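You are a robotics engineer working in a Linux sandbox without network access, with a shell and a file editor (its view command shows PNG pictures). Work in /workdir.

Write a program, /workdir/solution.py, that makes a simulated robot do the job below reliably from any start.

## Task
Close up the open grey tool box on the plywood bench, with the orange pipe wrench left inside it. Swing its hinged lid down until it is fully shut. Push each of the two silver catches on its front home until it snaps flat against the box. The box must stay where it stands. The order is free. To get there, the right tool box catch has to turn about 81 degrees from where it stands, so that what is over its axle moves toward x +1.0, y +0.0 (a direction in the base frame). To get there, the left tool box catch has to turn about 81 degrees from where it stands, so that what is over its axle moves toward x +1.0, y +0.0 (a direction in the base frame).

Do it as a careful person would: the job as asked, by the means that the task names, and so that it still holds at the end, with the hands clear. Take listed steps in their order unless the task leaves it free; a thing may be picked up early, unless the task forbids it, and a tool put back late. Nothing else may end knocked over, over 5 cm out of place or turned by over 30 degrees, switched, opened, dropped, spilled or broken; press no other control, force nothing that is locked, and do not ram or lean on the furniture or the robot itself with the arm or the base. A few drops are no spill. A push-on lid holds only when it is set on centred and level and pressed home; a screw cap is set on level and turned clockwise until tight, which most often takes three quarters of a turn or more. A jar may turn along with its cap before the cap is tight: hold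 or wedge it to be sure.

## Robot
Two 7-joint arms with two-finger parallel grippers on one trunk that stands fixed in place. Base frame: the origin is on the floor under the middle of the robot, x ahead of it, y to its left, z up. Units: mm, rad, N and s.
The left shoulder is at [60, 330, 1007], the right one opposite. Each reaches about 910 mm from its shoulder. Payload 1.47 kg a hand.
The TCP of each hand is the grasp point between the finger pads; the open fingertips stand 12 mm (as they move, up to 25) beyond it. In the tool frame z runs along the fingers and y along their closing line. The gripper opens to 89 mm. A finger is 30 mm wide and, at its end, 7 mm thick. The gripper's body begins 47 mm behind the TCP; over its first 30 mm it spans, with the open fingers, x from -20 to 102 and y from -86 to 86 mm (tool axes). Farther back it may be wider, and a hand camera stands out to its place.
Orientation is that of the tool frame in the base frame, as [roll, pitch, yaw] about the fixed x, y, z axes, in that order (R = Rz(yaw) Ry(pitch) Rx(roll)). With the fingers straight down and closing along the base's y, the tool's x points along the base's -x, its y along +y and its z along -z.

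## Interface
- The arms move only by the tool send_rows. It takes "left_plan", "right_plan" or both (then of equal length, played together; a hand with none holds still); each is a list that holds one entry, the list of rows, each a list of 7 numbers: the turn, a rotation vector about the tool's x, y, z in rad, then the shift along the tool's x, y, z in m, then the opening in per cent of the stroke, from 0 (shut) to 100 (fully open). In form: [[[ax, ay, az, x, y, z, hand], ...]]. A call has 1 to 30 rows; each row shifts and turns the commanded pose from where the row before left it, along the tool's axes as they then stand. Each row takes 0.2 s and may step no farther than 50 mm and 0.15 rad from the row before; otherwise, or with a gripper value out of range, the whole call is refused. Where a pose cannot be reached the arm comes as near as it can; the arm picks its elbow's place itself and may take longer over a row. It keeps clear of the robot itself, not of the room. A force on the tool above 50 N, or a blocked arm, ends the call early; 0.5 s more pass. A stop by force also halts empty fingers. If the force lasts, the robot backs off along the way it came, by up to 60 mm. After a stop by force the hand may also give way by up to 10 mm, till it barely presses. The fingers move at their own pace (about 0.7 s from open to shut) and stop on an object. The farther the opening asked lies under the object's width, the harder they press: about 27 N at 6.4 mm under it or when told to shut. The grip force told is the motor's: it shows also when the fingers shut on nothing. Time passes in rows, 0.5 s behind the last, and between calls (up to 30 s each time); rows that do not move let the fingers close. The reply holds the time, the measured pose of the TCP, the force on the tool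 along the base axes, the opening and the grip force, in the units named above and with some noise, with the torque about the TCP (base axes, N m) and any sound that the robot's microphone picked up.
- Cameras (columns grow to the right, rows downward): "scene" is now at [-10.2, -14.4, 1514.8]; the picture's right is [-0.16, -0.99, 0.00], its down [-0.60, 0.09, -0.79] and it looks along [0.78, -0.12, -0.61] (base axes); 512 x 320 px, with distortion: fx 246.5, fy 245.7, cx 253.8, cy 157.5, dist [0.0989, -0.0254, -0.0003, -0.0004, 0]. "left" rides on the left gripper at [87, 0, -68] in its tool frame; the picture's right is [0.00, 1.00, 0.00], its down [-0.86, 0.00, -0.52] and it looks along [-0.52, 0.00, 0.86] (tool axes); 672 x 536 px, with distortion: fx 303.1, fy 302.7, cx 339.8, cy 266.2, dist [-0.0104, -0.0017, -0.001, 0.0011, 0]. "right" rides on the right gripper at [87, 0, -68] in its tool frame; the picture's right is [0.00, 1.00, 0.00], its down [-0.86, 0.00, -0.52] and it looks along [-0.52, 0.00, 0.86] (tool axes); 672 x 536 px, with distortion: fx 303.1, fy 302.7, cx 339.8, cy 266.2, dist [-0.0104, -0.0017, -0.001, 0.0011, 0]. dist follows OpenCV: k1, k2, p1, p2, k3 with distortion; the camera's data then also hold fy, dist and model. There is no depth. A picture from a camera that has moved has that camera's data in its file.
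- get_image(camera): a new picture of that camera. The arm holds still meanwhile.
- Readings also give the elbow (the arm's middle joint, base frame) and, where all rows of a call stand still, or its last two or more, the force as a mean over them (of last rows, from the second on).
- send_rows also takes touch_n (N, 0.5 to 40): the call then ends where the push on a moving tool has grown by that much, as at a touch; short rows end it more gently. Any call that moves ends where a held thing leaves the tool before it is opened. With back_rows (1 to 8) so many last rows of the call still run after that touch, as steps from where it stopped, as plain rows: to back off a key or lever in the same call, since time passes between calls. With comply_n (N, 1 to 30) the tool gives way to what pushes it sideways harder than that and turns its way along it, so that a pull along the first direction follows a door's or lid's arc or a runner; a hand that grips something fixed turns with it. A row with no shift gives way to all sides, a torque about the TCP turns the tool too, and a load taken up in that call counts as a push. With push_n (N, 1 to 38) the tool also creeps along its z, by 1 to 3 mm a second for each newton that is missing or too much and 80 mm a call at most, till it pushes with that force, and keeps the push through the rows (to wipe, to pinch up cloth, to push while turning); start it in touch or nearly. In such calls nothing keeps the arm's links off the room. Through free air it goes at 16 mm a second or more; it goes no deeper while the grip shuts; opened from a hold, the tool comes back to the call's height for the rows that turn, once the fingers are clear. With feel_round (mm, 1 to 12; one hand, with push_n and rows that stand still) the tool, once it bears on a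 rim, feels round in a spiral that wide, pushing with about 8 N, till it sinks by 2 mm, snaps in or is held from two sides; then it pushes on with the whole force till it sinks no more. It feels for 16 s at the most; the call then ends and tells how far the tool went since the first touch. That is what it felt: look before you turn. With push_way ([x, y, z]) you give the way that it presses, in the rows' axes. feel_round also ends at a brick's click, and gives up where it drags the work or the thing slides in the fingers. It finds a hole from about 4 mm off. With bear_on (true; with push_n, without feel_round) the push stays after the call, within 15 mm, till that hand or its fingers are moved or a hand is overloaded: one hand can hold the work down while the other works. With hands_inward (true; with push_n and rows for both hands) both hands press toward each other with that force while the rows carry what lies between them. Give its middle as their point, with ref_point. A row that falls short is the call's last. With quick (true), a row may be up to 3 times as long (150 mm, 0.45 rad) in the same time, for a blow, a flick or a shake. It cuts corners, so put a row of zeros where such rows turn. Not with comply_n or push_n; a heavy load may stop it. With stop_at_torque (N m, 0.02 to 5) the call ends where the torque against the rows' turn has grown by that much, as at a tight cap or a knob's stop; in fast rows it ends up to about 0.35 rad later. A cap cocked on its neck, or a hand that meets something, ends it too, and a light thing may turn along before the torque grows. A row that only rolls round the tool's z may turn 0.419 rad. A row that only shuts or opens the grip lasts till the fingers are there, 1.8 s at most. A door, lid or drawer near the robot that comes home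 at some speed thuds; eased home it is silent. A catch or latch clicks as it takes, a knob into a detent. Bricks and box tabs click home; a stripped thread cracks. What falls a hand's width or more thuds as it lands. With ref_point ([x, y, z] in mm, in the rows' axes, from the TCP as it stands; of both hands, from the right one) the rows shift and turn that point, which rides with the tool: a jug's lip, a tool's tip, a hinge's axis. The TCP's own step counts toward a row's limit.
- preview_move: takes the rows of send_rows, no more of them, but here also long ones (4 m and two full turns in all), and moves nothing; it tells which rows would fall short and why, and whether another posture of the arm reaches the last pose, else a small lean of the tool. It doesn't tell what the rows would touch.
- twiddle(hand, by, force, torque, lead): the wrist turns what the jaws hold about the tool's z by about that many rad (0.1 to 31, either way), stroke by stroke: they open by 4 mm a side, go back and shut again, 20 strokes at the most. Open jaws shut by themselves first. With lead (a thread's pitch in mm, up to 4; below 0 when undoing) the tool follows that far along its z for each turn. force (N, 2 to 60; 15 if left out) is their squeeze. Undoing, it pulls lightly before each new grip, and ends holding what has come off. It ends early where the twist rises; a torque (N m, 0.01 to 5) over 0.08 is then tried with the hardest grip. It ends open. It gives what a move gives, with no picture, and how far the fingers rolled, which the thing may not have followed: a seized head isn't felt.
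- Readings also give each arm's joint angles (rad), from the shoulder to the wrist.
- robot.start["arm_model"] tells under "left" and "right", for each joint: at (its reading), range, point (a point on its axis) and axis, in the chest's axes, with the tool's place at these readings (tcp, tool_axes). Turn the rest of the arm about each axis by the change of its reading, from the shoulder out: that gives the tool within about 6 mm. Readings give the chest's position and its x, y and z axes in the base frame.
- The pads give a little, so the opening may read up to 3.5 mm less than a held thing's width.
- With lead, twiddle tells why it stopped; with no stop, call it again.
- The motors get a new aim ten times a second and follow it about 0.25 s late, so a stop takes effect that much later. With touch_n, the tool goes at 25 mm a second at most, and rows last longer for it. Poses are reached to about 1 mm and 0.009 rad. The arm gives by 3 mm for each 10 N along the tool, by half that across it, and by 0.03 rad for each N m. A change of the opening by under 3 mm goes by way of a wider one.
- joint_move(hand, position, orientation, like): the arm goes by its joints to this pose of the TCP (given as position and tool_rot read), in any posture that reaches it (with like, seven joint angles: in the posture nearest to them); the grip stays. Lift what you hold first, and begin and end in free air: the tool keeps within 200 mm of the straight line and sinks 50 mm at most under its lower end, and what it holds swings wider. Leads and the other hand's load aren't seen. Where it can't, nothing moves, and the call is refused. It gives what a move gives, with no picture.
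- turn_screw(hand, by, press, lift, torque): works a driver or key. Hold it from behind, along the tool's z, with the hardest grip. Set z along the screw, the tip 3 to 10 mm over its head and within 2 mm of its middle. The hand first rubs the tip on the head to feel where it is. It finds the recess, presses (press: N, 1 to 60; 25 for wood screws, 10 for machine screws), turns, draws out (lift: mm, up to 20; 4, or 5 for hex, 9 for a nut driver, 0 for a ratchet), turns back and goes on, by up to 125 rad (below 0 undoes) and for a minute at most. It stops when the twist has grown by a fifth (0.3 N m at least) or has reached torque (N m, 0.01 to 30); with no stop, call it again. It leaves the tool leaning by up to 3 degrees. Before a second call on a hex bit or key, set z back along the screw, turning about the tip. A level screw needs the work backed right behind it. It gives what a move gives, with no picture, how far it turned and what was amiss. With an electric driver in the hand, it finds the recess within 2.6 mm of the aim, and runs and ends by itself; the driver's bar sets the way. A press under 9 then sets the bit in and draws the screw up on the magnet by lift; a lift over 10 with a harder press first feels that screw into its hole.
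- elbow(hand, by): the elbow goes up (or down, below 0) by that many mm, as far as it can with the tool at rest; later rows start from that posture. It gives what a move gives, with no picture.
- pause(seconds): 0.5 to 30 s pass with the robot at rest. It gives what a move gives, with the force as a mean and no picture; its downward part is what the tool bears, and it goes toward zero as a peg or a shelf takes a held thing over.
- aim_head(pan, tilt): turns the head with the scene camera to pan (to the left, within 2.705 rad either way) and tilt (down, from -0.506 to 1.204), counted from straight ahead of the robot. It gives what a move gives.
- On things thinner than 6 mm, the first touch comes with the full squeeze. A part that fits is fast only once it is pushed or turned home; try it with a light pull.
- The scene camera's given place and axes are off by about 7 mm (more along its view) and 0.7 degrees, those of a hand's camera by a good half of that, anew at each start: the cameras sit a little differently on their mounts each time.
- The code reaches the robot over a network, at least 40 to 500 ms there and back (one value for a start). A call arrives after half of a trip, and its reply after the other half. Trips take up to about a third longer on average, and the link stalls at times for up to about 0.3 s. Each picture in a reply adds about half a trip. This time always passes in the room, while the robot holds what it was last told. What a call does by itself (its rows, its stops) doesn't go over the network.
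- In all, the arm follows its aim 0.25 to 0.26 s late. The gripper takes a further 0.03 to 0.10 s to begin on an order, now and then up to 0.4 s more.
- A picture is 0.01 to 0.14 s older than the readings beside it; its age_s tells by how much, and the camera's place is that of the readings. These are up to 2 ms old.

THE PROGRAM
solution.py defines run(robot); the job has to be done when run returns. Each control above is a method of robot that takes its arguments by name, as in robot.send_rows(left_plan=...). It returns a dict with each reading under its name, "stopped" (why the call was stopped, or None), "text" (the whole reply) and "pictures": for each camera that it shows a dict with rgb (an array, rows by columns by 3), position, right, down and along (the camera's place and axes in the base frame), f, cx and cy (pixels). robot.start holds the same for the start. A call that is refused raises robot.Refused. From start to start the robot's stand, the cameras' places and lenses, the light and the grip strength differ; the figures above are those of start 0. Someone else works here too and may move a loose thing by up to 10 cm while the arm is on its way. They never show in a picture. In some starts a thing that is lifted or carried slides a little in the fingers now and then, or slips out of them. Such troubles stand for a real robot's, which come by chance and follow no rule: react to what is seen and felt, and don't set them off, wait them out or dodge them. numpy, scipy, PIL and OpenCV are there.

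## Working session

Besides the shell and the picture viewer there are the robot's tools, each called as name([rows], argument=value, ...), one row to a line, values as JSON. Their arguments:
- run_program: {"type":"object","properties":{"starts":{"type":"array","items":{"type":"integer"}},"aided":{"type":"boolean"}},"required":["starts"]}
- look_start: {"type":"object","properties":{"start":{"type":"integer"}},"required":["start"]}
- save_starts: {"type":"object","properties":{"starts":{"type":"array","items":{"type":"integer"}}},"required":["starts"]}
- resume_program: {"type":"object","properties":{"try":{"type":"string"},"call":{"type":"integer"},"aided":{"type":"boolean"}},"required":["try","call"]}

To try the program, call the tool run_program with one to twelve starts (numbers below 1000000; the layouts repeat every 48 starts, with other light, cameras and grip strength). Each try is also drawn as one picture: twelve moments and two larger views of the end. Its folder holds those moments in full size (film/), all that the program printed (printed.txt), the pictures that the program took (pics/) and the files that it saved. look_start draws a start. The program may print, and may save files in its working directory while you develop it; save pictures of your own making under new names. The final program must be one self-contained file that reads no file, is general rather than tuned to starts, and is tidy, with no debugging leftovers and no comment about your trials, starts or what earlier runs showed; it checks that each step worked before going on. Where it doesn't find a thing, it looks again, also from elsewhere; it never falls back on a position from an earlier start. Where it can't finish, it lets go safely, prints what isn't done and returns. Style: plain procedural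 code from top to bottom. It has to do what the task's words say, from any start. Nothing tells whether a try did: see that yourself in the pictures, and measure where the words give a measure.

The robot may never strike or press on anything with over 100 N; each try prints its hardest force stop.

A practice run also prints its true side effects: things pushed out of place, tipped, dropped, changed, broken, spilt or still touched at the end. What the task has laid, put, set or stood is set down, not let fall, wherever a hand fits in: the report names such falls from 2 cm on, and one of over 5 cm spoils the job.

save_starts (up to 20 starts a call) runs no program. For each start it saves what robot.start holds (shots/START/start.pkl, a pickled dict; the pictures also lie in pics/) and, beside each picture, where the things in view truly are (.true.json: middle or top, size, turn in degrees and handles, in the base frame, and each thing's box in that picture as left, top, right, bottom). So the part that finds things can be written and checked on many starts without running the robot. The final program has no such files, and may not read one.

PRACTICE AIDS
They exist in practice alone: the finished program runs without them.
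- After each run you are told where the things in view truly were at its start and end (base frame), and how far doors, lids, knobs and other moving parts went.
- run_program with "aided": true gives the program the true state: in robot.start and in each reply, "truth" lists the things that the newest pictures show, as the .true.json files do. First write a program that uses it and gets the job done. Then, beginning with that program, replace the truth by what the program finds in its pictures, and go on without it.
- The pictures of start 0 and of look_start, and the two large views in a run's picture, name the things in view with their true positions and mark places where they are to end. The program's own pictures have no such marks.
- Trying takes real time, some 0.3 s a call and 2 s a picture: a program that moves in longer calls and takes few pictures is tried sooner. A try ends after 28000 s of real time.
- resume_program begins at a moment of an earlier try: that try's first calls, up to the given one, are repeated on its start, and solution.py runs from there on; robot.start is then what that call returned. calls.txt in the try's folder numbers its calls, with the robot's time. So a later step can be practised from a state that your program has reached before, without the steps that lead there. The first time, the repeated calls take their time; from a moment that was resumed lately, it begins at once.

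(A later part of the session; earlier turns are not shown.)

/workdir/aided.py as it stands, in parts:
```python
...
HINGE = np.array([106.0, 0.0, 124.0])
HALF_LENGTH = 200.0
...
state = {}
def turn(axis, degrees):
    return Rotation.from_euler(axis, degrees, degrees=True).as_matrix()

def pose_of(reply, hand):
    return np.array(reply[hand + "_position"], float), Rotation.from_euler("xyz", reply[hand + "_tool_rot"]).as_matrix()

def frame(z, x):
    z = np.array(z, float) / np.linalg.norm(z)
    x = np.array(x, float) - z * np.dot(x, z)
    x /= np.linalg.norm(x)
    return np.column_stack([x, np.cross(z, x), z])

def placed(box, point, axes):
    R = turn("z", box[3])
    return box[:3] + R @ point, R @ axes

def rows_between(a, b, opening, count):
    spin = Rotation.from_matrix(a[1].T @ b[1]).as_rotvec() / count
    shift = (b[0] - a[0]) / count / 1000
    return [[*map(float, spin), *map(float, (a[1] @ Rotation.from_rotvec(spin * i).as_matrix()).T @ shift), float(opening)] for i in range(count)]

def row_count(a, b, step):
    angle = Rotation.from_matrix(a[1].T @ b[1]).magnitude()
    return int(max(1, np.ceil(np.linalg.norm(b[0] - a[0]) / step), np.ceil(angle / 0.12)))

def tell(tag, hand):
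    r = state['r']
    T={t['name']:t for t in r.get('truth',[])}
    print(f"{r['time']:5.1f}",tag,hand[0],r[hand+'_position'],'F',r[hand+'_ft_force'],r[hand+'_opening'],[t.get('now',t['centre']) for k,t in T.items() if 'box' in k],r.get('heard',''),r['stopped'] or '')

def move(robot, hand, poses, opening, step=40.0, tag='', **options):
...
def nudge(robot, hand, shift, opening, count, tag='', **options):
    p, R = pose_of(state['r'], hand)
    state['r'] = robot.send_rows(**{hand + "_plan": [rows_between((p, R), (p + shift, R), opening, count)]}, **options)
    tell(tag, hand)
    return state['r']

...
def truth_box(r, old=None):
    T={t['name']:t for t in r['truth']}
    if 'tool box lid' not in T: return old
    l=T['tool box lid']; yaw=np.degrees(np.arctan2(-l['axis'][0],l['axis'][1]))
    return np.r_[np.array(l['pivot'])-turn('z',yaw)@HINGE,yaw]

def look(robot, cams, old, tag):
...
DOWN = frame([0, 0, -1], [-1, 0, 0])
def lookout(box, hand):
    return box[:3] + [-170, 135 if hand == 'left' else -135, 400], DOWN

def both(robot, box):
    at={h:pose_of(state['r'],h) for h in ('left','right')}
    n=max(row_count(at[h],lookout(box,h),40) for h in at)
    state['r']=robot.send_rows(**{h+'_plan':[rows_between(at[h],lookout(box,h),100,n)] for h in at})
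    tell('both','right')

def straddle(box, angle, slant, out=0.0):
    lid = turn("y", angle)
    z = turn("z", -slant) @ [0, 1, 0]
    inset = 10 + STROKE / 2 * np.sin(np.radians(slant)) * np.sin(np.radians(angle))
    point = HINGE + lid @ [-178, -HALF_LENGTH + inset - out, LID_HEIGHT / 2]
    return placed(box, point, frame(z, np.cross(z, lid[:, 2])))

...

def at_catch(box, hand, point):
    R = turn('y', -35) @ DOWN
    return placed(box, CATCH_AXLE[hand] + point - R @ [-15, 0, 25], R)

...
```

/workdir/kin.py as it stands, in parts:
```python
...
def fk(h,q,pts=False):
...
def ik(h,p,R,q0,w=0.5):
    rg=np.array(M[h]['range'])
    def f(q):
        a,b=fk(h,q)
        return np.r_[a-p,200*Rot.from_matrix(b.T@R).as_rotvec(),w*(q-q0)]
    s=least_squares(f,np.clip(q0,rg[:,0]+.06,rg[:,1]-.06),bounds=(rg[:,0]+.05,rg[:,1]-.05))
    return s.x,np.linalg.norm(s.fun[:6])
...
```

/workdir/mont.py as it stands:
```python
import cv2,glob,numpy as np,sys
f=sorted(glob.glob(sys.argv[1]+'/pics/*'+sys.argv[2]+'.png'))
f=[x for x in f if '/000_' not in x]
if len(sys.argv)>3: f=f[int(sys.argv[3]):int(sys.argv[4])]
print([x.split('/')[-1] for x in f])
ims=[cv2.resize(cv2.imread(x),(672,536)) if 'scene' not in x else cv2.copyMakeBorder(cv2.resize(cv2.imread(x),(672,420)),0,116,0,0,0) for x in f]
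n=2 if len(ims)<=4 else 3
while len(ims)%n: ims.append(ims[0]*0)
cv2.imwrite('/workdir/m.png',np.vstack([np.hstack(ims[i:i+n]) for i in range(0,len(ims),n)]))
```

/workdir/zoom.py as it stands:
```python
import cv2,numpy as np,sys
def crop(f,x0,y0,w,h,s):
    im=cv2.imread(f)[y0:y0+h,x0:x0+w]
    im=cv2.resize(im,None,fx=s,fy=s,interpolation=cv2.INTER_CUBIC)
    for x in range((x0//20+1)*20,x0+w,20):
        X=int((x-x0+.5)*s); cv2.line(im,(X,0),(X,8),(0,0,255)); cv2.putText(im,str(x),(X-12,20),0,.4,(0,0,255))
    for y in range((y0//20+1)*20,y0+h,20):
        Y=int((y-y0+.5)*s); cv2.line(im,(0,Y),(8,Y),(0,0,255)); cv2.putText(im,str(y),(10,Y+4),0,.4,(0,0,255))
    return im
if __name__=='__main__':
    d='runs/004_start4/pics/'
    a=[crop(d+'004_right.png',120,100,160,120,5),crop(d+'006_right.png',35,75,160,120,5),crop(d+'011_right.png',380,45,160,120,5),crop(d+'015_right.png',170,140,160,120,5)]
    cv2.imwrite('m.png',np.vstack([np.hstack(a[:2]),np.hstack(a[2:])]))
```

```bash
cd /workdir; sed -n 8,24p runs/008_start9/calls.txt | tr '\n' ';'; cp aided.py solution.py; cat >> solution.py <<'E'

def run(robot):
    state['r']=robot.start
    box=truth_box(robot.start)
    Rl=frame([0.75,-0.55,-0.05],[0,0,1])
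    move(robot,'left',[(np.array([340,0,1100.]),DOWN)],100)
    Rl=turn('z',-25)@turn('y',-45)@DOWN
    move(robot,'left',[(np.array([370,-100,1000.]),Rl),(np.array([390,-165,935.]),Rl)],100)
    robot.get_image(camera='left'); robot.get_image(camera='right')
    R=pose_of(state['r'],'right')[1]
    for i in range(6):
        nudge(robot, 'right', -5*R[:,2], 75, 6, tag='out'); print(state['r']['right_torque'])
        if i%2: robot.get_image(camera='left'); robot.get_image(camera='right')
E
```

```text
8 12.7 s get_image;9 12.8 s get_image;10 14.5 s send_rows;11 17.9 s send_rows;12 20.8 s send_rows;13 23.9 s send_rows;14 26.5 s send_rows;15 29.1 s send_rows;16 30.9 s send_rows;17 32.1 s send_rows;18 34.3 s send_rows;19 36.5 s send_rows;20 38.8 s send_rows;21 41.0 s send_rows;22 43.4 s send_rows;23 46.8 s joint_move;24 48.4 s send_rows;
```

resume_program(try="runs/008_start9", call=17, aided=true)

```text
start 9: the program ran to its end; ended at 49 s after 16 calls; force stops 0; side effects: tool box lid is still touched; tool box is still touched; picture: runs/009_start9/film.png
truly, at the start (base frame, mm): tool box lid middle [724.0, 10.0, 979.0], turned to 105.0 degrees (shut 0.0, open 105.0); right tool box catch middle [413.0, -102.0, 858.0], turned to 72.7 degrees (shut 0.0, open 110.0); left tool box catch middle [413.0, 122.0, 858.0], turned to 72.7 degrees (shut 0.0, open 110.0)
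truly, at the end (base frame, mm): tool box lid middle [548.0, -5.0, 935.0], turned to 4.5 degrees (shut 0.0, open 105.0); right tool box catch middle [411.0, -119.0, 858.0], turned to 73.5 degrees (shut 0.0, open 110.0); left tool box catch middle [409.0, 105.0, 857.0], turned to 73.8 degrees (shut 0.0, open 110.0); pipe wrench middle [548.0, -5.0, 779.0], turned -89.0 degrees; tool box middle [547.0, -5.0, 821.0], turned -89.0 degrees
truly, parts that move: tool box lid turns from 0 (shut) to 105 (open) degrees: 105 at the start, 4.5 to 105 on the way, 4.5 at the end; right tool box catch turns from 0 (shut) to 110 (open) degrees: 72.7 at the start, 72.7 to 73.5 on the way, 73.5 at the end; left tool box catch turns from 0 (shut) to 110 (open) degrees: 72.7 at the start, 72.7 to 73.8 on the way, 73.8 at the end; red supply valve lever turns from 0 (shut) to 90 (open) degrees: 0 at the start, 0 to 0 on the way, 0 at the end; blue bleed cock turns from 0 (shut) to 90 (open) degrees: 0 at the start, 0 to 0 on the way, 0 at the end
 34.1  1.4 l [338.7, 0.1, 1100.4] F [-1.0, 0.3, -0.3] 88.7 [4.5, 73.1, 73.1, [550.0, 9.0, 821.0]]  
 36.9  3.1 l [391.4, -162.6, 933.7] F [-0.4, 0.1, 0.3] 88.7 [4.5, 73.2, 73.2, [550.0, 9.0, 821.0]]  
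 39.1 out r [477.6, -203.9, 928.9] F [0.9, 4.4, 1.8] 66.3 [4.5, 73.2, 73.2, [550.0, 9.0, 821.0]]  
[0.19, -0.08, 0.02]
 41.0 out r [477.8, -209.2, 928.0] F [-2.0, 4.4, 1.8] 66.3 [4.5, 73.3, 73.3, [550.0, 9.0, 821.0]]  
[0.18, 0.05, 0.03]
 43.1 out r [477.9, -211.8, 927.5] F [1.1, 6.8, 1.5] 66.3 [4.5, 73.3, 73.3, [549.0, 7.0, 821.0]]  
[0.21, 0.02, 0.12]
 45.0 out r [477.2, -215.3, 927.4] F [0.6, 7.8, 4.0] 66.0 [4.5, 73.4, 73.5, [549.0, 4.0, 821.0]]  
[0.22, -0.02, 0.11]
 47.1 out r [477.3, -219.5, 927.1] F [-2.8, 6.7, 5.2] 65.4 [4.5, 73.4, 73.7, [548.0, 0.0, 821.0]]  
[0.28, 0.11, 0.13]
 49.0 out r [477.5, -225.1, 927.2] F [0.7, 7.0, 4.9] 66.0 [4.5, 73.5, 73.8, [547.0, -5.0, 821.0]]  
[0.28, 0.02, 0.1]
```

```bash
cd /workdir; d=$(ls -d runs/* | tail -1); python3 mont.py $d 't' -8 100
```

```text
['026_left.png', '027_right.png', '031_left.png', '032_right.png', '035_left.png', '036_right.png', '040_left.png', '041_right.png']
```

View /workdir/m.png

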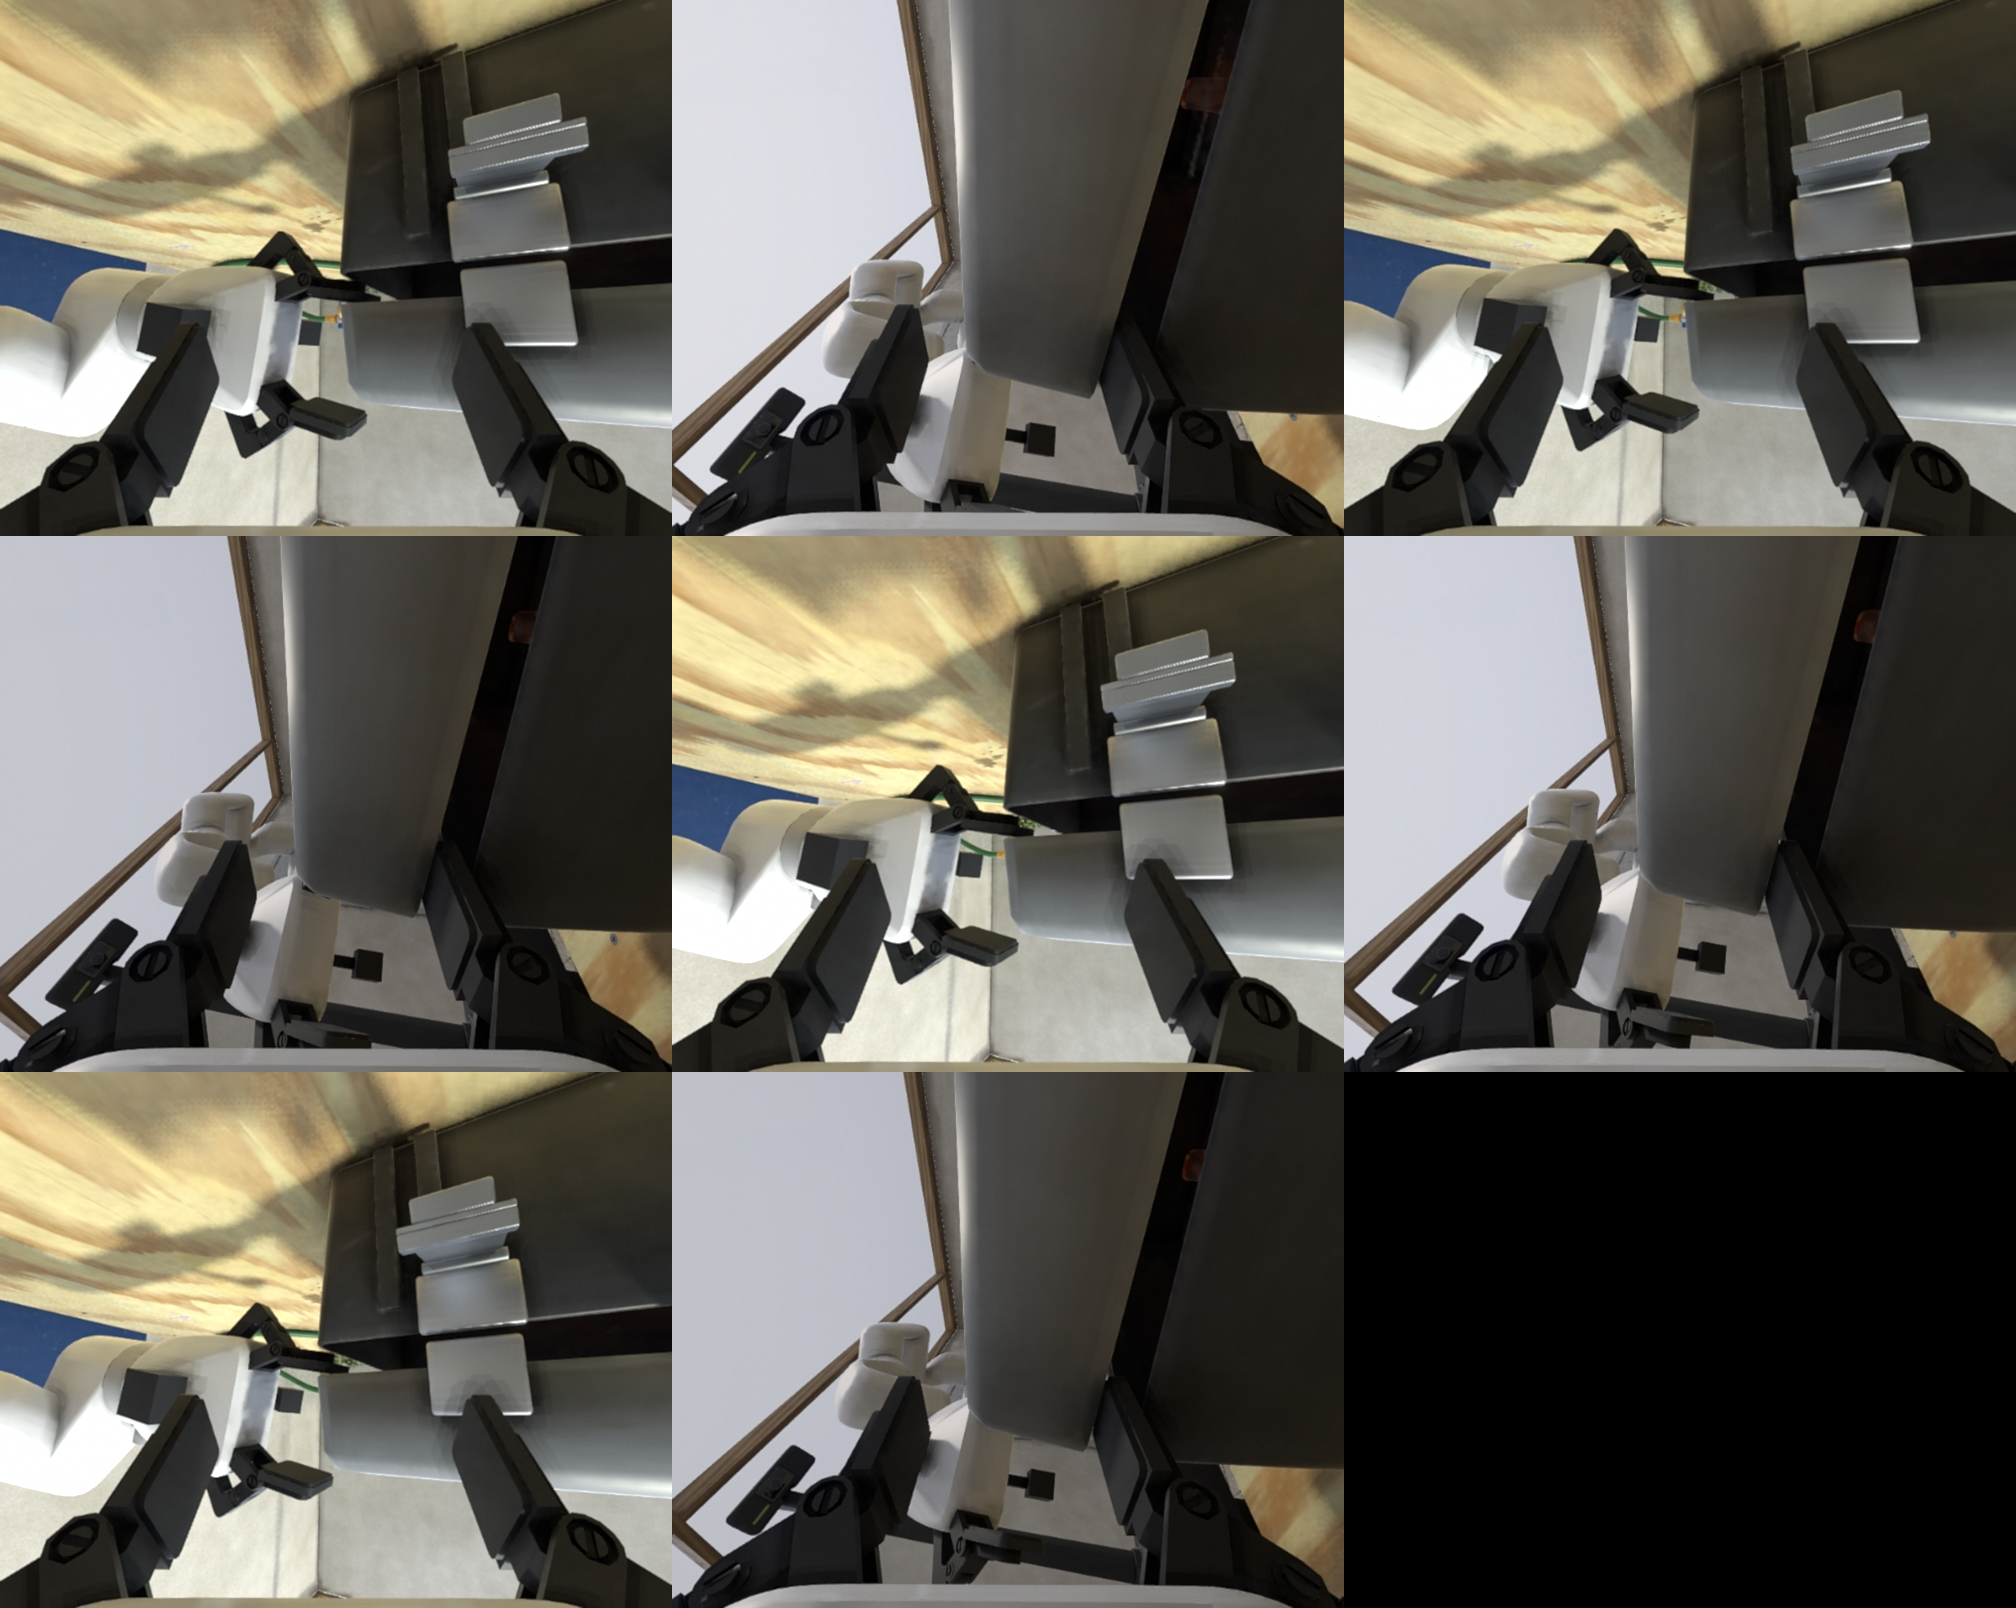

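```bash
cd /workdir; python3 - <<'E'
from zoom import *
g=lambda im:(255*(im/255.)**.6).astype('uint8')
d='runs/009_start9/pics/'
a=[g(crop(d+f,250,215,160,120,5)) for f in('026_left.png','040_left.png')]+[g(crop(d+f,400,260,160,120,5)) for f in('027_right.png','041_right.png')]
cv2.imwrite('m.png',np.vstack([np.hstack(a[:2]),np.hstack(a[2:])]))
E
```

```text
(no output)
```

View /workdir/m.png

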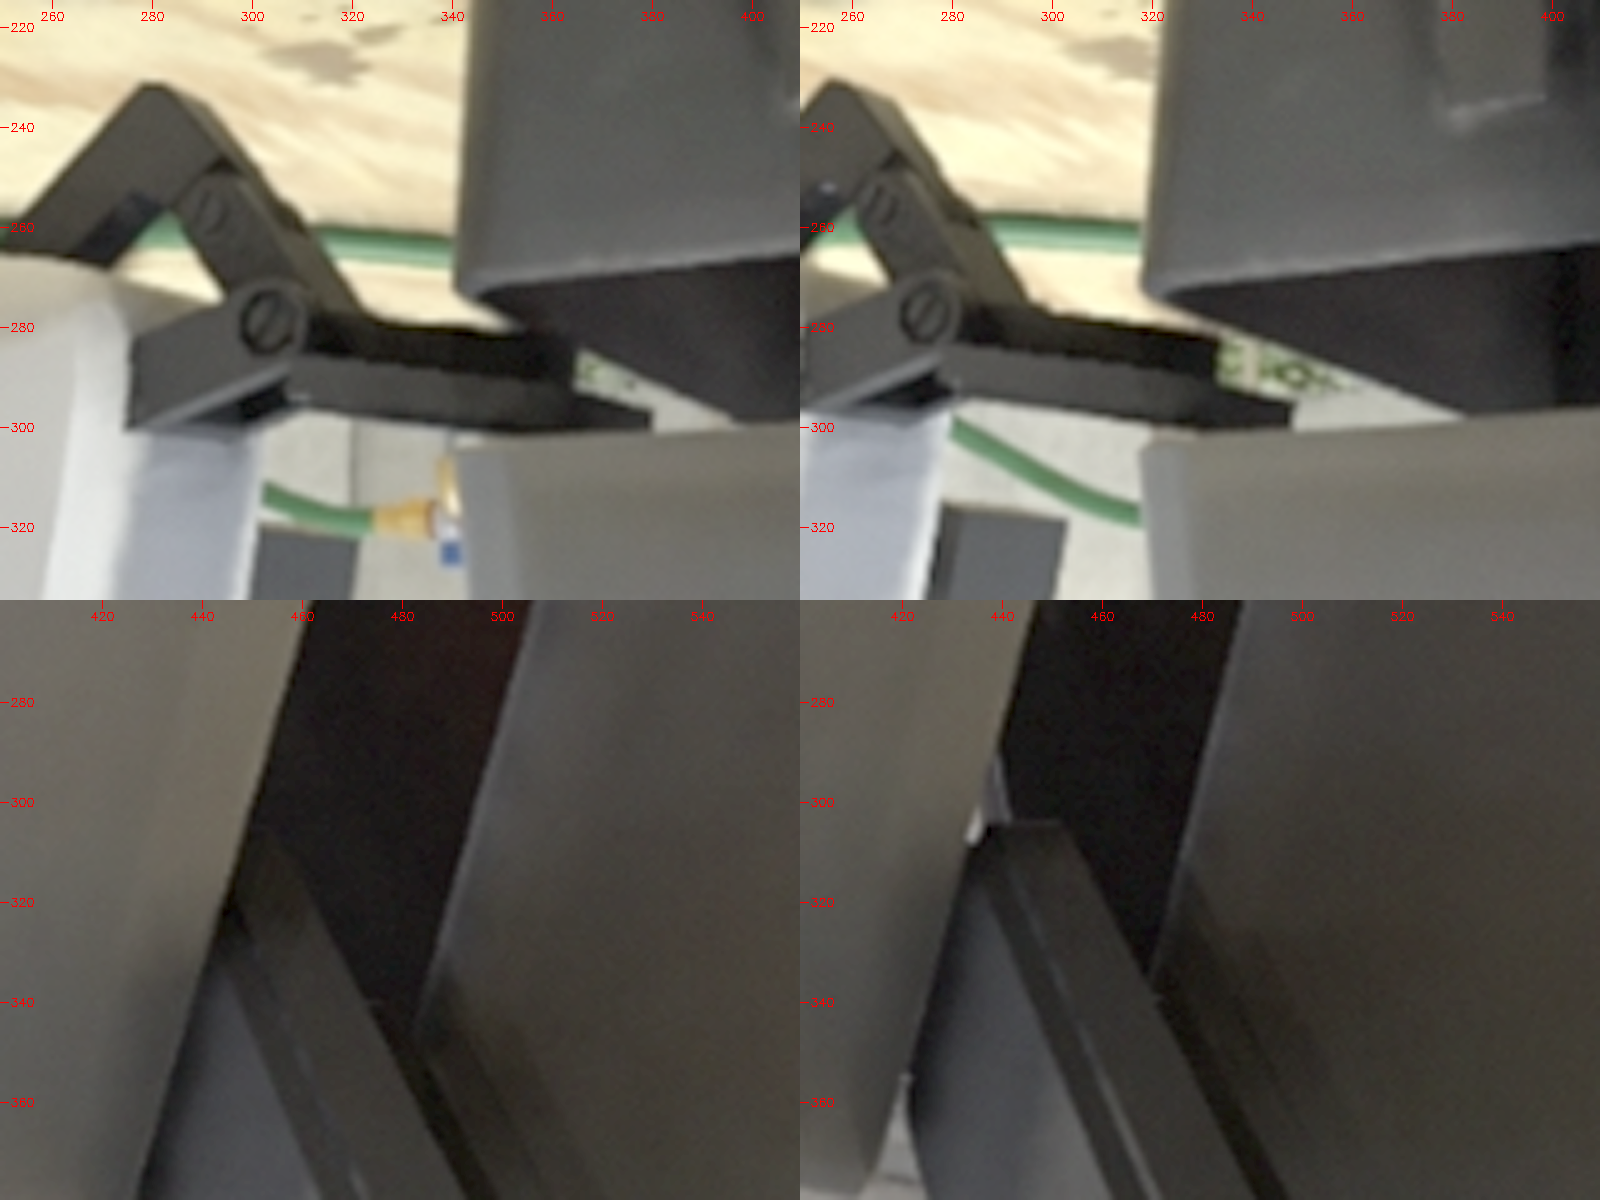

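```bash
cd /workdir; cat > t4.py <<'E'
from kin import *
np.set_printoptions(precision=2,suppress=True,linewidth=150)
def turn(a,d): return Rot.from_euler(a,d,degrees=True).as_matrix()
DOWN=frame([0,0,-1],[-1,0,0])
def follow(h,q,goal,n=8):
    p,R=fk(h,q); rv=Rot.from_matrix(R.T@goal[1]).as_rotvec(); worst=0; Q=[]
    for i in range(1,n+1):
        q,e=ik(h,p+(goal[0]-p)*i/n,R@Rot.from_rotvec(rv*i/n).as_matrix(),q); worst=max(worst,e); Q.append(q)
    return q,worst,np.array(Q)
import sys
for z,x in [((.6,.65,-.45),(-.3,-.3,-1)),((.6,.65,-.45),(-1,0,-.6)),((.7,.65,-.3),(-.3,0,-1)),((.6,.65,-.45),(-1,0,0))]:
  print(z,x)
  for cx,cy in [(650,10),(650,160),(550,10),(720,10)]:
    h='right'; q=np.array([1.0,-.1,-.3,1.6,0,1.6,-2.45]); q,e=ik(h,np.array([cx-170,cy-135,1160.]),DOWN,q)
    R=frame(z,x); out=[]
    for a,o in ((105,50),(105,0),(60,0),(0,0)):
        p=np.array([cx+106,cy,884])+turn('y',a)@[-150,-200-o,26]-25*R[:,2]
        q,e,Q=follow(h,q,(p,R),6); out.append(f'{q} {e:.0f}')
    print('  ',cx,cy,out[0],out[3])
E
python3 t4.py
```

```text
(0.6, 0.65, -0.45) (-0.3, -0.3, -1)
   650 10 [ 2.17 -1.45 -1.52  1.61 -1.57  0.49 -3.  ] 50 [ 1.69 -1.63 -1.67  2.32 -1.79  0.45 -3.  ] 0
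   650 160 [-0.67  1.45  1.62  1.45 -1.57  0.52 -3.  ] 20 [-1.03  1.53  1.49  2.19 -2.24  0.5  -2.37] 0
   550 10 [ 1.91 -1.51 -1.44  1.97 -1.57  0.56 -3.  ] 31 [ 1.38 -1.73 -1.71  2.67 -1.9   0.56 -2.98] 0
   720 10 [-0.77  1.44  1.56  1.33 -1.57  0.45 -3.  ] 68 [-1.2   1.3   1.32  2.07 -1.57  0.12 -3.  ] 5
(0.6, 0.65, -0.45) (-1, 0, -0.6)
   650 10 [ 2.22 -1.32 -1.61  1.48 -0.81  0.52 -3.  ] 0 [ 1.86 -0.91 -1.94  2.4  -1.06 -0.24 -2.63] 0
   650 160 [-0.58  1.02  1.18  1.49 -0.43  0.22 -3.  ] 0 [-0.64  0.65  1.    2.39 -0.36 -0.53 -2.85] 0
   550 10 [ 1.89 -1.11 -1.63  1.97 -0.64  0.29 -3.  ] 0 [ 1.53 -0.81 -1.75  2.8  -0.78 -0.35 -2.93] 0
   720 10 [-0.51  1.74  2.23  0.96 -1.56  1.03 -3.  ] 2 [-1.26  2.01  1.68  2.1  -1.83  0.78 -2.5 ] 0
(0.7, 0.65, -0.3) (-0.3, 0, -1)
   650 10 [ 2.17 -1.64 -1.44  1.6  -1.57  0.44 -3.  ] 20 [ 1.66 -1.78 -1.74  2.33 -2.15  0.34 -2.62] 0
   650 160 [-0.64  1.2   1.24  1.5  -1.1   0.02 -3.  ] 0 [-0.07  0.57  0.37  2.37 -0.5  -0.97 -3.  ] 0
   550 10 [ 1.89 -1.69 -1.44  1.97 -1.57  0.47 -3.  ] 1 [ 1.34 -1.76 -1.86  2.66 -2.27  0.36 -2.57] 0
   720 10 [-0.76  1.61  1.69  1.31 -1.57  0.42 -3.  ] 39 [-1.29  1.78  1.45  2.08 -2.01  0.31 -2.74] 0
(0.6, 0.65, -0.45) (-1, 0, 0)
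   650 10 [-0.86  0.99  1.24  1.53 -0.04  0.38 -3.  ] 0 [-1.34  0.97  1.41  2.52 -0.16 -0.21 -3.  ] 0
   650 160 [-0.47  0.85  1.    1.5   0.22  0.2  -3.  ] 0 [-0.78  0.86  1.3   2.4   0.16 -0.51 -3.  ] 0
   550 10 [ 1.9  -0.89 -1.68  2.01 -0.01  0.22 -3.  ] 0 [ 1.49 -0.94 -1.57  2.86 -0.17 -0.3  -3.  ] 0
   720 10 [-0.56  1.13  1.11  1.03 -0.07  0.59 -3.  ] 0 [-1.15  1.01  1.31  2.25 -0.16 -0.12 -3.  ] 0
```

```bash
cd /workdir; sed -i 's/^for z,x in .*/for z,x in [((.57,.82,0),(0,0,1)),((.55,.76,-.34),(0,0,1)),((.5,.7,-.5),(0,0,1)),((.4,.7,-.6),(0,0,1)),((.55,.76,-.34),(-.4,0,1))]:/' t4.py; python3 t4.py
```

```text
(0.57, 0.82, 0) (0, 0, 1)
   650 10 [ 0.03  0.75 -0.3   1.43  1.97  1.34 -2.16] 0 [ 0.09  0.4  -0.28  2.33  2.01  1.49 -2.71] 0
   650 160 [ 0.19  0.71 -0.14  1.45  2.06  1.06 -2.25] 0 [ 0.27  0.4  -0.06  2.3   2.35  1.26 -2.81] 0
   550 10 [ 0.3   0.49 -0.61  1.91  2.01  1.5  -2.29] 0 [ 0.38  0.22 -0.63  2.66  1.96  1.58 -2.82] 0
   720 10 [-0.16  1.03  0.03  0.92  1.73  1.14 -2.  ] 0 [-0.23  0.54  0.1   2.07  1.95  1.3  -2.67] 0
(0.55, 0.76, -0.34) (0, 0, 1)
   650 10 [ 0.17  0.68 -0.44  1.37  1.65  1.15 -1.88] 0 [ 0.35  0.19 -0.42  2.33  1.84  1.03 -2.46] 0
   650 160 [ 0.32  0.66 -0.27  1.37  1.66  0.84 -1.85] 0 [ 0.5   0.24 -0.19  2.23  2.18  0.76 -2.53] 0
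   550 10 [ 0.44  0.38 -0.7   1.85  1.67  1.18 -2.04] 0 [ 0.59 -0.14 -0.67  2.66  1.81  0.91 -2.56] 0
   720 10 [-0.05  0.99 -0.16  0.83  1.43  1.07 -1.65] 0 [ 0.03  0.36 -0.09  2.07  1.79  0.96 -2.38] 0
(0.5, 0.7, -0.5) (0, 0, 1)
   650 10 [ 0.21  0.69 -0.49  1.27  1.45  1.13 -1.69] 0 [ 0.46  0.14 -0.47  2.28  1.66  0.83 -2.25] 0
   650 160 [ 0.37  0.68 -0.33  1.27  1.38  0.84 -1.58] 0 [ 0.61  0.22 -0.24  2.16  1.94  0.56 -2.27] 0
   550 10 [ 0.47  0.36 -0.7   1.77  1.45  1.09 -1.86] 0 [ 0.66 -0.22 -0.63  2.62  1.63  0.66 -2.33] 0
   720 10 [-0.05  1.1  -0.2   0.55  1.2   1.13 -1.39] 0 [ 0.13  0.32 -0.13  2.03  1.59  0.81 -2.17] 0
(0.4, 0.7, -0.6) (0, 0, 1)
   650 10 [ 0.14  0.79 -0.48  1.04  1.3   1.26 -1.59] 0 [ 0.46  0.16 -0.48  2.21  1.42  0.85 -2.11] 0
   650 160 [ 0.32  0.77 -0.34  1.07  1.2   1.   -1.44] 0 [ 0.6   0.23 -0.24  2.11  1.61  0.58 -2.03] 0
   550 10 [ 0.42  0.42 -0.68  1.63  1.29  1.19 -1.78] 0 [ 0.66 -0.2  -0.62  2.56  1.35  0.67 -2.13] 0
   720 10 [-0.25  1.24  0.88  0.4   0.    1.11 -1.15] 17 [-1.06  0.8   1.25  2.05  0.26  0.33 -1.39] 0
(0.55, 0.76, -0.34) (-0.4, 0, 1)
   650 10 [ 0.16  0.68 -0.44  1.37  1.65  1.15 -2.24] 0 [ 0.34  0.19 -0.42  2.33  1.84  1.02 -2.82] 0
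   650 160 [ 0.31  0.66 -0.25  1.37  1.65  0.84 -2.21] 0 [ 0.49  0.24 -0.17  2.23  2.18  0.76 -2.9 ] 0
   550 10 [ 0.45  0.38 -0.7   1.85  1.68  1.18 -2.4 ] 0 [ 0.6  -0.14 -0.67  2.66  1.81  0.91 -2.92] 0
   720 10 [-0.04  0.99 -0.18  0.83  1.45  1.07 -2.01] 0 [ 0.05  0.36 -0.11  2.07  1.79  0.97 -2.74] 0
```

```bash
cd /workdir; python3 - <<'E'
s=open('aided.py').read()
a=s.index('def straddle'); b=s.index('def at_catch')
new='''SIDE={'left':1,'right':-1}
def beside_lid(box, hand, angle, gap):
    s = SIDE[hand]
    R = frame([0.55, -0.76 * s, -0.34], [0, 0, 1])
    corner = R @ [15, 7 * s, 25]
    return placed(box, HINGE + turn('y', angle) @ [-160, s * (HALF_LENGTH + gap), 24] - corner, R)

def move2(robot, poses, opening, step=40.0, tag='', **options):
    at = {h: pose_of(state['r'], h) for h in SIDE}; rows = {h: [] for h in SIDE}
    for goal in poses:
        n = max(row_count(at[h], goal[h], step) for h in SIDE)
        for h in SIDE: rows[h] += rows_between(at[h], goal[h], opening, n)
        at = goal
    for i in range(0, len(rows['left']), 30):
        state['r'] = robot.send_rows(**{h + "_plan": [rows[h][i:i + 30]] for h in SIDE}, **options)
        if state['r']['stopped']: break
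    for h in SIDE: tell(tag+' %s'%(pose_of(state['r'],h)[0]-at[h][0]).round(1), h)
    extra=[l for l in state['r']['text'].split('\\n') if not l.startswith(('left','right','chest','head','time'))]
    if extra: print('      ',extra)
    return state['r']

def close_lid(robot, box):
    pair = lambda a, gap: {h: beside_lid(box, h, a, gap) for h in SIDE}
    wide = {h:(p+[-150,0,110],R) for h,(p,R) in pair(105,90).items()}
    move2(robot, [wide, pair(105, 90)], 0, tag='wide')
    print('     ',[state['r'][h+'_joint angles'] for h in SIDE])
    box = look(robot, ['left','right','scene'], box, 'ready')
    move2(robot, [pair(105, 30), pair(105, 10)], 0, step=15, tag='near')
    now = lambda: {h: pose_of(state['r'], h) for h in SIDE}
    move2(robot, [now()]*8, 0, tag='pinch', push_n=8, hands_inward=True)
    def arc(angles, start):
        at=now(); p0=pair(start,0)
        return [{h:(at[h][0]+pair(a,0)[h][0]-p0[h][0], at[h][1]) for h in SIDE} for a in angles]
    move2(robot, arc(np.linspace(105,55,16)[1:],105), 0, tag='swing', push_n=8, hands_inward=True)
    move2(robot, arc(np.linspace(55,5,16)[1:],55), 0, tag='swing', push_n=8, hands_inward=True)
    move2(robot, arc(np.linspace(5,-2,12)[1:],5), 0, tag='home', push_n=8, hands_inward=True)
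    move2(robot, [pair(0,15)], 0, step=5, tag='open')
    move2(robot, [pair(0,50), {h:(p+[-50,0,130],R) for h,(p,R) in pair(0,50).items()}], 0, tag='away')
    return box

'''
s=s[:a]+new+s[b:]
s=s.replace("""    at={h:pose_of(state['r'],h) for h in ('left','right')}
    n=max(row_count(at[h],lookout(box,h),40) for h in at)
    state['r']=robot.send_rows(**{h+'_plan':[rows_between(at[h],lookout(box,h),100,n)] for h in at})
    tell('both','right')""","""    move2(robot,[{h:lookout(box,h) for h in SIDE}],100,tag='both')""")
open('aided.py','w').write(s)
E
cp aided.py solution.py
```

```text
(no output)
```

run_program(starts=[2], aided=true)

```text
start 2: the program ran to its end; ended at 71 s after 44 calls; force stops 0; side effects: none; picture: runs/010_start2/film.png
truly, at the start (base frame, mm): tool box lid middle [824.0, 10.0, 979.0], turned to 105.0 degrees (shut 0.0, open 105.0); right tool box catch middle [513.0, -102.0, 858.0], turned to 72.7 degrees (shut 0.0, open 110.0); left tool box catch middle [513.0, 122.0, 858.0], turned to 72.7 degrees (shut 0.0, open 110.0)
truly, at the end (base frame, mm): tool box lid middle [647.0, 10.0, 926.0], turned to -0.0 degrees (shut 0.0, open 105.0); right tool box catch middle [539.0, -102.0, 882.0], turned to 0.0 degrees (shut 0.0, open 110.0); left tool box catch middle [539.0, 122.0, 882.0], turned to 0.1 degrees (shut 0.0, open 110.0); tool box middle [650.0, 10.0, 821.0], turned -90.0 degrees
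truly, parts that move: tool box lid turns from 0 (shut) to 105 (open) degrees: 105 at the start, -0 to 105 on the way, -0 at the end; right tool box catch turns from 0 (shut) to 110 (open) degrees: 72.7 at the start, 0 to 73 on the way, 0 at the end; left tool box catch turns from 0 (shut) to 110 (open) degrees: 72.7 at the start, 0.1 to 73.2 on the way, 0.1 at the end; red supply valve lever turns from 0 (shut) to 90 (open) degrees: 0 at the start, 0 to 0 on the way, 0 at the end; ratchet square drive turns from 0 (shut) to 360 (open) degrees: -0 at the start, -0 to -0 on the way, -0 at the end; blue bleed cock turns from 0 (shut) to 90 (open) degrees: 0 at the start, 0 to 0 on the way, 0 at the end; pipe repair clamp sprung half turns from 0 (shut) to 60 (open) degrees: 16.4 at the start, 16.4 to 16.4 on the way, 16.4 at the end; wrench sliding jaw slides from 0 (shut) to 22 (open) mm: 20.5 at the start, 20.5 to 20.5 on the way, 20.5 at the end
]]  
 29.4 away [ 1.3 -0.6  0.2] r [536.2, -267.9, 1032.6] F [-0.3, 0.2, 0.0] 0.0 [-0.0, 73.0, 73.0, [650.0, 10.0, 821.0]]  
 34.1 both [-0.2  2.2  1.7] l [479.8, 147.2, 1161.7] F [-0.5, 0.1, -0.5] 88.7 [-0.0, 73.0, 73.0, [650.0, 10.0, 821.0]]  
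 34.1 both [-2.6  1.   0.4] r [477.4, -124.0, 1160.4] F [0.5, -0.6, 0.0] 88.4 [-0.0, 73.0, 73.0, [650.0, 10.0, 821.0]]  
   look shut [650.  10. 760.  -0.]
 36.9 over 0.6 r [425.6, -102.5, 994.0] F [-0.6, 0.4, -1.0] 0.1 [-0.0, 73.0, 73.0, [650.0, 10.0, 821.0]]  
   look over_right [650.  10. 760.  -0.]
 39.7 front 2.7 r [433.2, -100.9, 848.0] F [-0.1, 0.4, 0.0] 0.1 [-0.0, 73.0, 73.0, [650.0, 10.0, 821.0]]  
      [0.377, -0.052, 0.182, 2.597, -1.403, 0.307, -1.269]
 43.8 arc 0.5 r [494.4, -102.2, 907.1] F [-0.7, 0.8, 0.5] 0.1 [-0.0, 15.2, 73.1, [650.0, 10.0, 821.0]]  
 44.9 push r [496.5, -102.3, 906.8] F [0.7, -0.9, -0.1] 0.1 [-0.0, 13.3, 73.1, [650.0, 10.0, 821.0]]  
 46.0 push r [498.8, -102.0, 907.5] F [-0.7, -0.6, -0.3] 0.1 [-0.0, 11.4, 73.1, [650.0, 10.0, 821.0]]  
 47.1 push r [501.4, -102.4, 907.6] F [1.1, 0.1, -0.5] 0.1 [-0.0, 9.1, 73.1, [650.0, 10.0, 821.0]]  
 48.2 push r [502.7, -102.1, 907.4] F [-0.7, 0.6, 0.3] 0.1 [-0.0, 8.1, 73.2, [650.0, 10.0, 821.0]]  
 49.3 push r [504.7, -103.1, 907.2] F [-0.6, -0.3, 0.8] 0.1 [-0.0, 0.1, 73.2, [650.0, 10.0, 821.0]] click 
 52.2 back 2.6 r [478.1, -124.2, 1161.6] F [-0.6, -0.9, 0.5] 89.0 [-0.0, 0.1, 73.2, [650.0, 10.0, 821.0]]  
 54.1 over 2.1 l [425.8, 119.9, 993.7] F [0.5, 0.1, 0.1] 0.0 [-0.0, 0.1, 73.2, [650.0, 10.0, 821.0]]  
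   look over_left [650.  10. 760.  -0.]
 56.9 front 0.7 l [431.4, 122.5, 848.8] F [0.2, -0.9, -1.4] 0.0 [-0.0, 0.1, 73.2, [650.0, 10.0, 821.0]]  
      [-0.082, -0.11, 0.564, 2.648, -1.408, 0.211, -1.307]
 61.1 arc 0.8 l [494.3, 122.6, 906.9] F [-0.6, 0.4, -0.4] 0.0 [-0.0, 0.1, 15.2, [650.0, 10.0, 821.0]]  
 62.1 push l [496.4, 121.9, 906.3] F [0.0, 0.4, 0.1] 0.0 [-0.0, 0.1, 14.0, [650.0, 10.0, 821.0]]  
 63.2 push l [498.0, 122.1, 907.2] F [-0.9, 0.4, 0.7] 0.0 [-0.0, 0.1, 12.2, [650.0, 10.0, 821.0]]  
 64.3 push l [500.5, 122.3, 906.9] F [0.6, -0.3, 0.6] 0.0 [-0.0, 0.0, 10.0, [650.0, 10.0, 821.0]]  
 65.4 push l [502.6, 122.3, 907.3] F [-0.6, -0.4, 0.6] 0.0 [-0.0, 0.0, 8.4, [650.0, 10.0, 821.0]]  
 66.5 push l [504.7, 122.7, 907.0] F [0.4, 0.9, -0.4] 0.0 [-0.0, 0.0, 0.1, [650.0, 10.0, 821.0]] click 
 69.5 back 1.3 l [480.5, 145.6, 1159.0] F [0.3, -0.4, -0.2] 89.0 [-0.0, 0.0, 0.1, [650.0, 10.0, 821.0]]  
   look end [650.  10. 760.  -0.]
```

```bash
cd /workdir; d=$(ls -d runs/* | tail -1); head -36 $d/printed.txt; cp $d/film.png m.png
```

```text
  2.1 both [ 2.2  0.2 -0.9] l [482.2, 145.2, 1159.1] F [-0.7, 1.0, 0.0] 88.9 [105.0, 72.7, 72.7, [650.0, 10.0, 821.0]]  
  2.1 both [ 0.5 -0.4  1.1] r [480.5, -125.4, 1161.1] F [0.7, -1.4, 0.5] 88.8 [105.0, 72.7, 72.7, [650.0, 10.0, 821.0]]  
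   look open [650.  10. 760.  -0.]
  9.5 wide [-1.3 -1.4  1.1] l [808.2, 325.9, 1027.9] F [-0.1, 0.9, 0.1] 0.1 [105.0, 72.7, 72.7]  
  9.5 wide [-0.6  0.8 -1.2] r [808.9, -306.5, 1025.6] F [-0.6, -0.1, 0.5] 0.0 [105.0, 72.7, 72.7]  
      [[0.051, 0.747, -0.475, 1.278, 1.646, 1.279, -1.873], [0.159, 0.761, -0.595, 1.306, 1.723, 1.299, -1.871]]
   look ready [650.  10. 760.  -0.]
 13.0 near [-0.8  0.9  0.9] l [808.7, 248.2, 1027.7] F [1.6, 0.0, -0.6] 0.1 [105.0, 72.7, 72.7, [650.0, 10.0, 821.0]]  
 13.0 near [ 0.6 -0.9  1.5] r [810.1, -228.2, 1028.3] F [-0.7, 0.1, -0.4] 0.0 [105.0, 72.7, 72.7, [650.0, 10.0, 821.0]]  
 15.3 pinch [  0.3 -17.   -0.5] l [809.0, 231.2, 1027.2] F [0.6, 5.8, -0.2] 0.1 [105.0, 72.7, 72.7, [650.0, 10.0, 821.0]]  
 15.3 pinch [ 0.1 16.8 -0.2] r [810.2, -211.4, 1028.1] F [-3.0, -7.4, 0.0] 0.0 [105.0, 72.7, 72.7, [650.0, 10.0, 821.0]]  
 19.0 swing [ 0.8 -0.5  0.6] l [673.1, 230.7, 1024.3] F [0.5, 8.8, 0.8] 0.1 [55.6, 72.8, 72.8, [650.0, 10.0, 821.0]]  
 19.0 swing [0.9 0.7 0.5] r [674.4, -210.7, 1025.1] F [-2.2, -7.3, 1.3] 0.0 [55.6, 72.8, 72.8, [650.0, 10.0, 821.0]]  
 22.7 swing [-1.3 -0.  -1.5] l [586.6, 230.7, 915.8] F [-1.2, 6.6, -2.0] 0.1 [3.6, 72.9, 72.9, [650.0, 10.0, 821.0]]  
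 22.7 swing [-0.8 -0.1 -1.9] r [588.4, -210.8, 916.2] F [-1.5, -8.5, -0.5] 0.0 [3.6, 72.9, 72.9, [650.0, 10.0, 821.0]]  
 25.7 home [2.1 0.1 5.4] l [585.3, 230.8, 901.7] F [-1.4, 8.3, 6.5] 0.1 [-0.0, 73.0, 73.0, [650.0, 10.0, 821.0]]  
 25.7 home [ 1.7 -0.1  6.2] r [586.7, -210.9, 902.9] F [0.6, -8.2, 6.1] 0.0 [-0.0, 73.0, 73.0, [650.0, 10.0, 821.0]]  
 27.4 open [-2.2 -7.2 -3.6] l [582.7, 245.1, 898.8] F [-0.4, 0.1, 0.6] 0.1 [-0.0, 73.0, 73.0, [650.0, 10.0, 821.0]]  
 27.4 open [-1.8  7.3 -5. ] r [583.1, -225.0, 897.4] F [-0.8, 0.2, 0.0] 0.0 [-0.0, 73.0, 73.0, [650.0, 10.0, 821.0]]  
 29.4 away [ 1.2 -0.8 -1.2] l [536.1, 286.5, 1031.2] F [0.1, -0.3, 0.6] 0.1 [-0.0, 73.0, 73.0, [650.0, 10.0, 821.0]]  
 29.4 away [ 1.3 -0.6  0.2] r [536.2, -267.9, 1032.6] F [-0.3, 0.2, 0.0] 0.0 [-0.0, 73.0, 73.0, [650.0, 10.0, 821.0]]  
 34.1 both [-0.2  2.2  1.7] l [479.8, 147.2, 1161.7] F [-0.5, 0.1, -0.5] 88.7 [-0.0, 73.0, 73.0, [650.0, 10.0, 821.0]]  
 34.1 both [-2.6  1.   0.4] r [477.4, -124.0, 1160.4] F [0.5, -0.6, 0.0] 88.4 [-0.0, 73.0, 73.0, [650.0, 10.0, 821.0]]  
   look shut [650.  10. 760.  -0.]
 36.9 over 0.6 r [425.6, -102.5, 994.0] F [-0.6, 0.4, -1.0] 0.1 [-0.0, 73.0, 73.0, [650.0, 10.0, 821.0]]  
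   look over_right [650.  10. 760.  -0.]
 39.7 front 2.7 r [433.2, -100.9, 848.0] F [-0.1, 0.4, 0.0] 0.1 [-0.0, 73.0, 73.0, [650.0, 10.0, 821.0]]  
      [0.377, -0.052, 0.182, 2.597, -1.403, 0.307, -1.269]
 43.8 arc 0.5 r [494.4, -102.2, 907.1] F [-0.7, 0.8, 0.5] 0.1 [-0.0, 15.2, 73.1, [650.0, 10.0, 821.0]]  
 44.9 push r [496.5, -102.3, 906.8] F [0.7, -0.9, -0.1] 0.1 [-0.0, 13.3, 73.1, [650.0, 10.0, 821.0]]  
 46.0 push r [498.8, -102.0, 907.5] F [-0.7, -0.6, -0.3] 0.1 [-0.0, 11.4, 73.1, [650.0, 10.0, 821.0]]  
 47.1 push r [501.4, -102.4, 907.6] F [1.1, 0.1, -0.5] 0.1 [-0.0, 9.1, 73.1, [650.0, 10.0, 821.0]]  
 48.2 push r [502.7, -102.1, 907.4] F [-0.7, 0.6, 0.3] 0.1 [-0.0, 8.1, 73.2, [650.0, 10.0, 821.0]]  
 49.3 push r [504.7, -103.1, 907.2] F [-0.6, -0.3, 0.8] 0.1 [-0.0, 0.1, 73.2, [650.0, 10.0, 821.0]] click 
 52.2 back 2.6 r [478.1, -124.2, 1161.6] F [-0.6, -0.9, 0.5] 89.0 [-0.0, 0.1, 73.2, [650.0, 10.0, 821.0]]  
 54.1 over 2.1 l [425.8, 119.9, 993.7] F [0.5, 0.1, 0.1] 0.0 [-0.0, 0.1, 73.2, [650.0, 10.0, 821.0]]  
```

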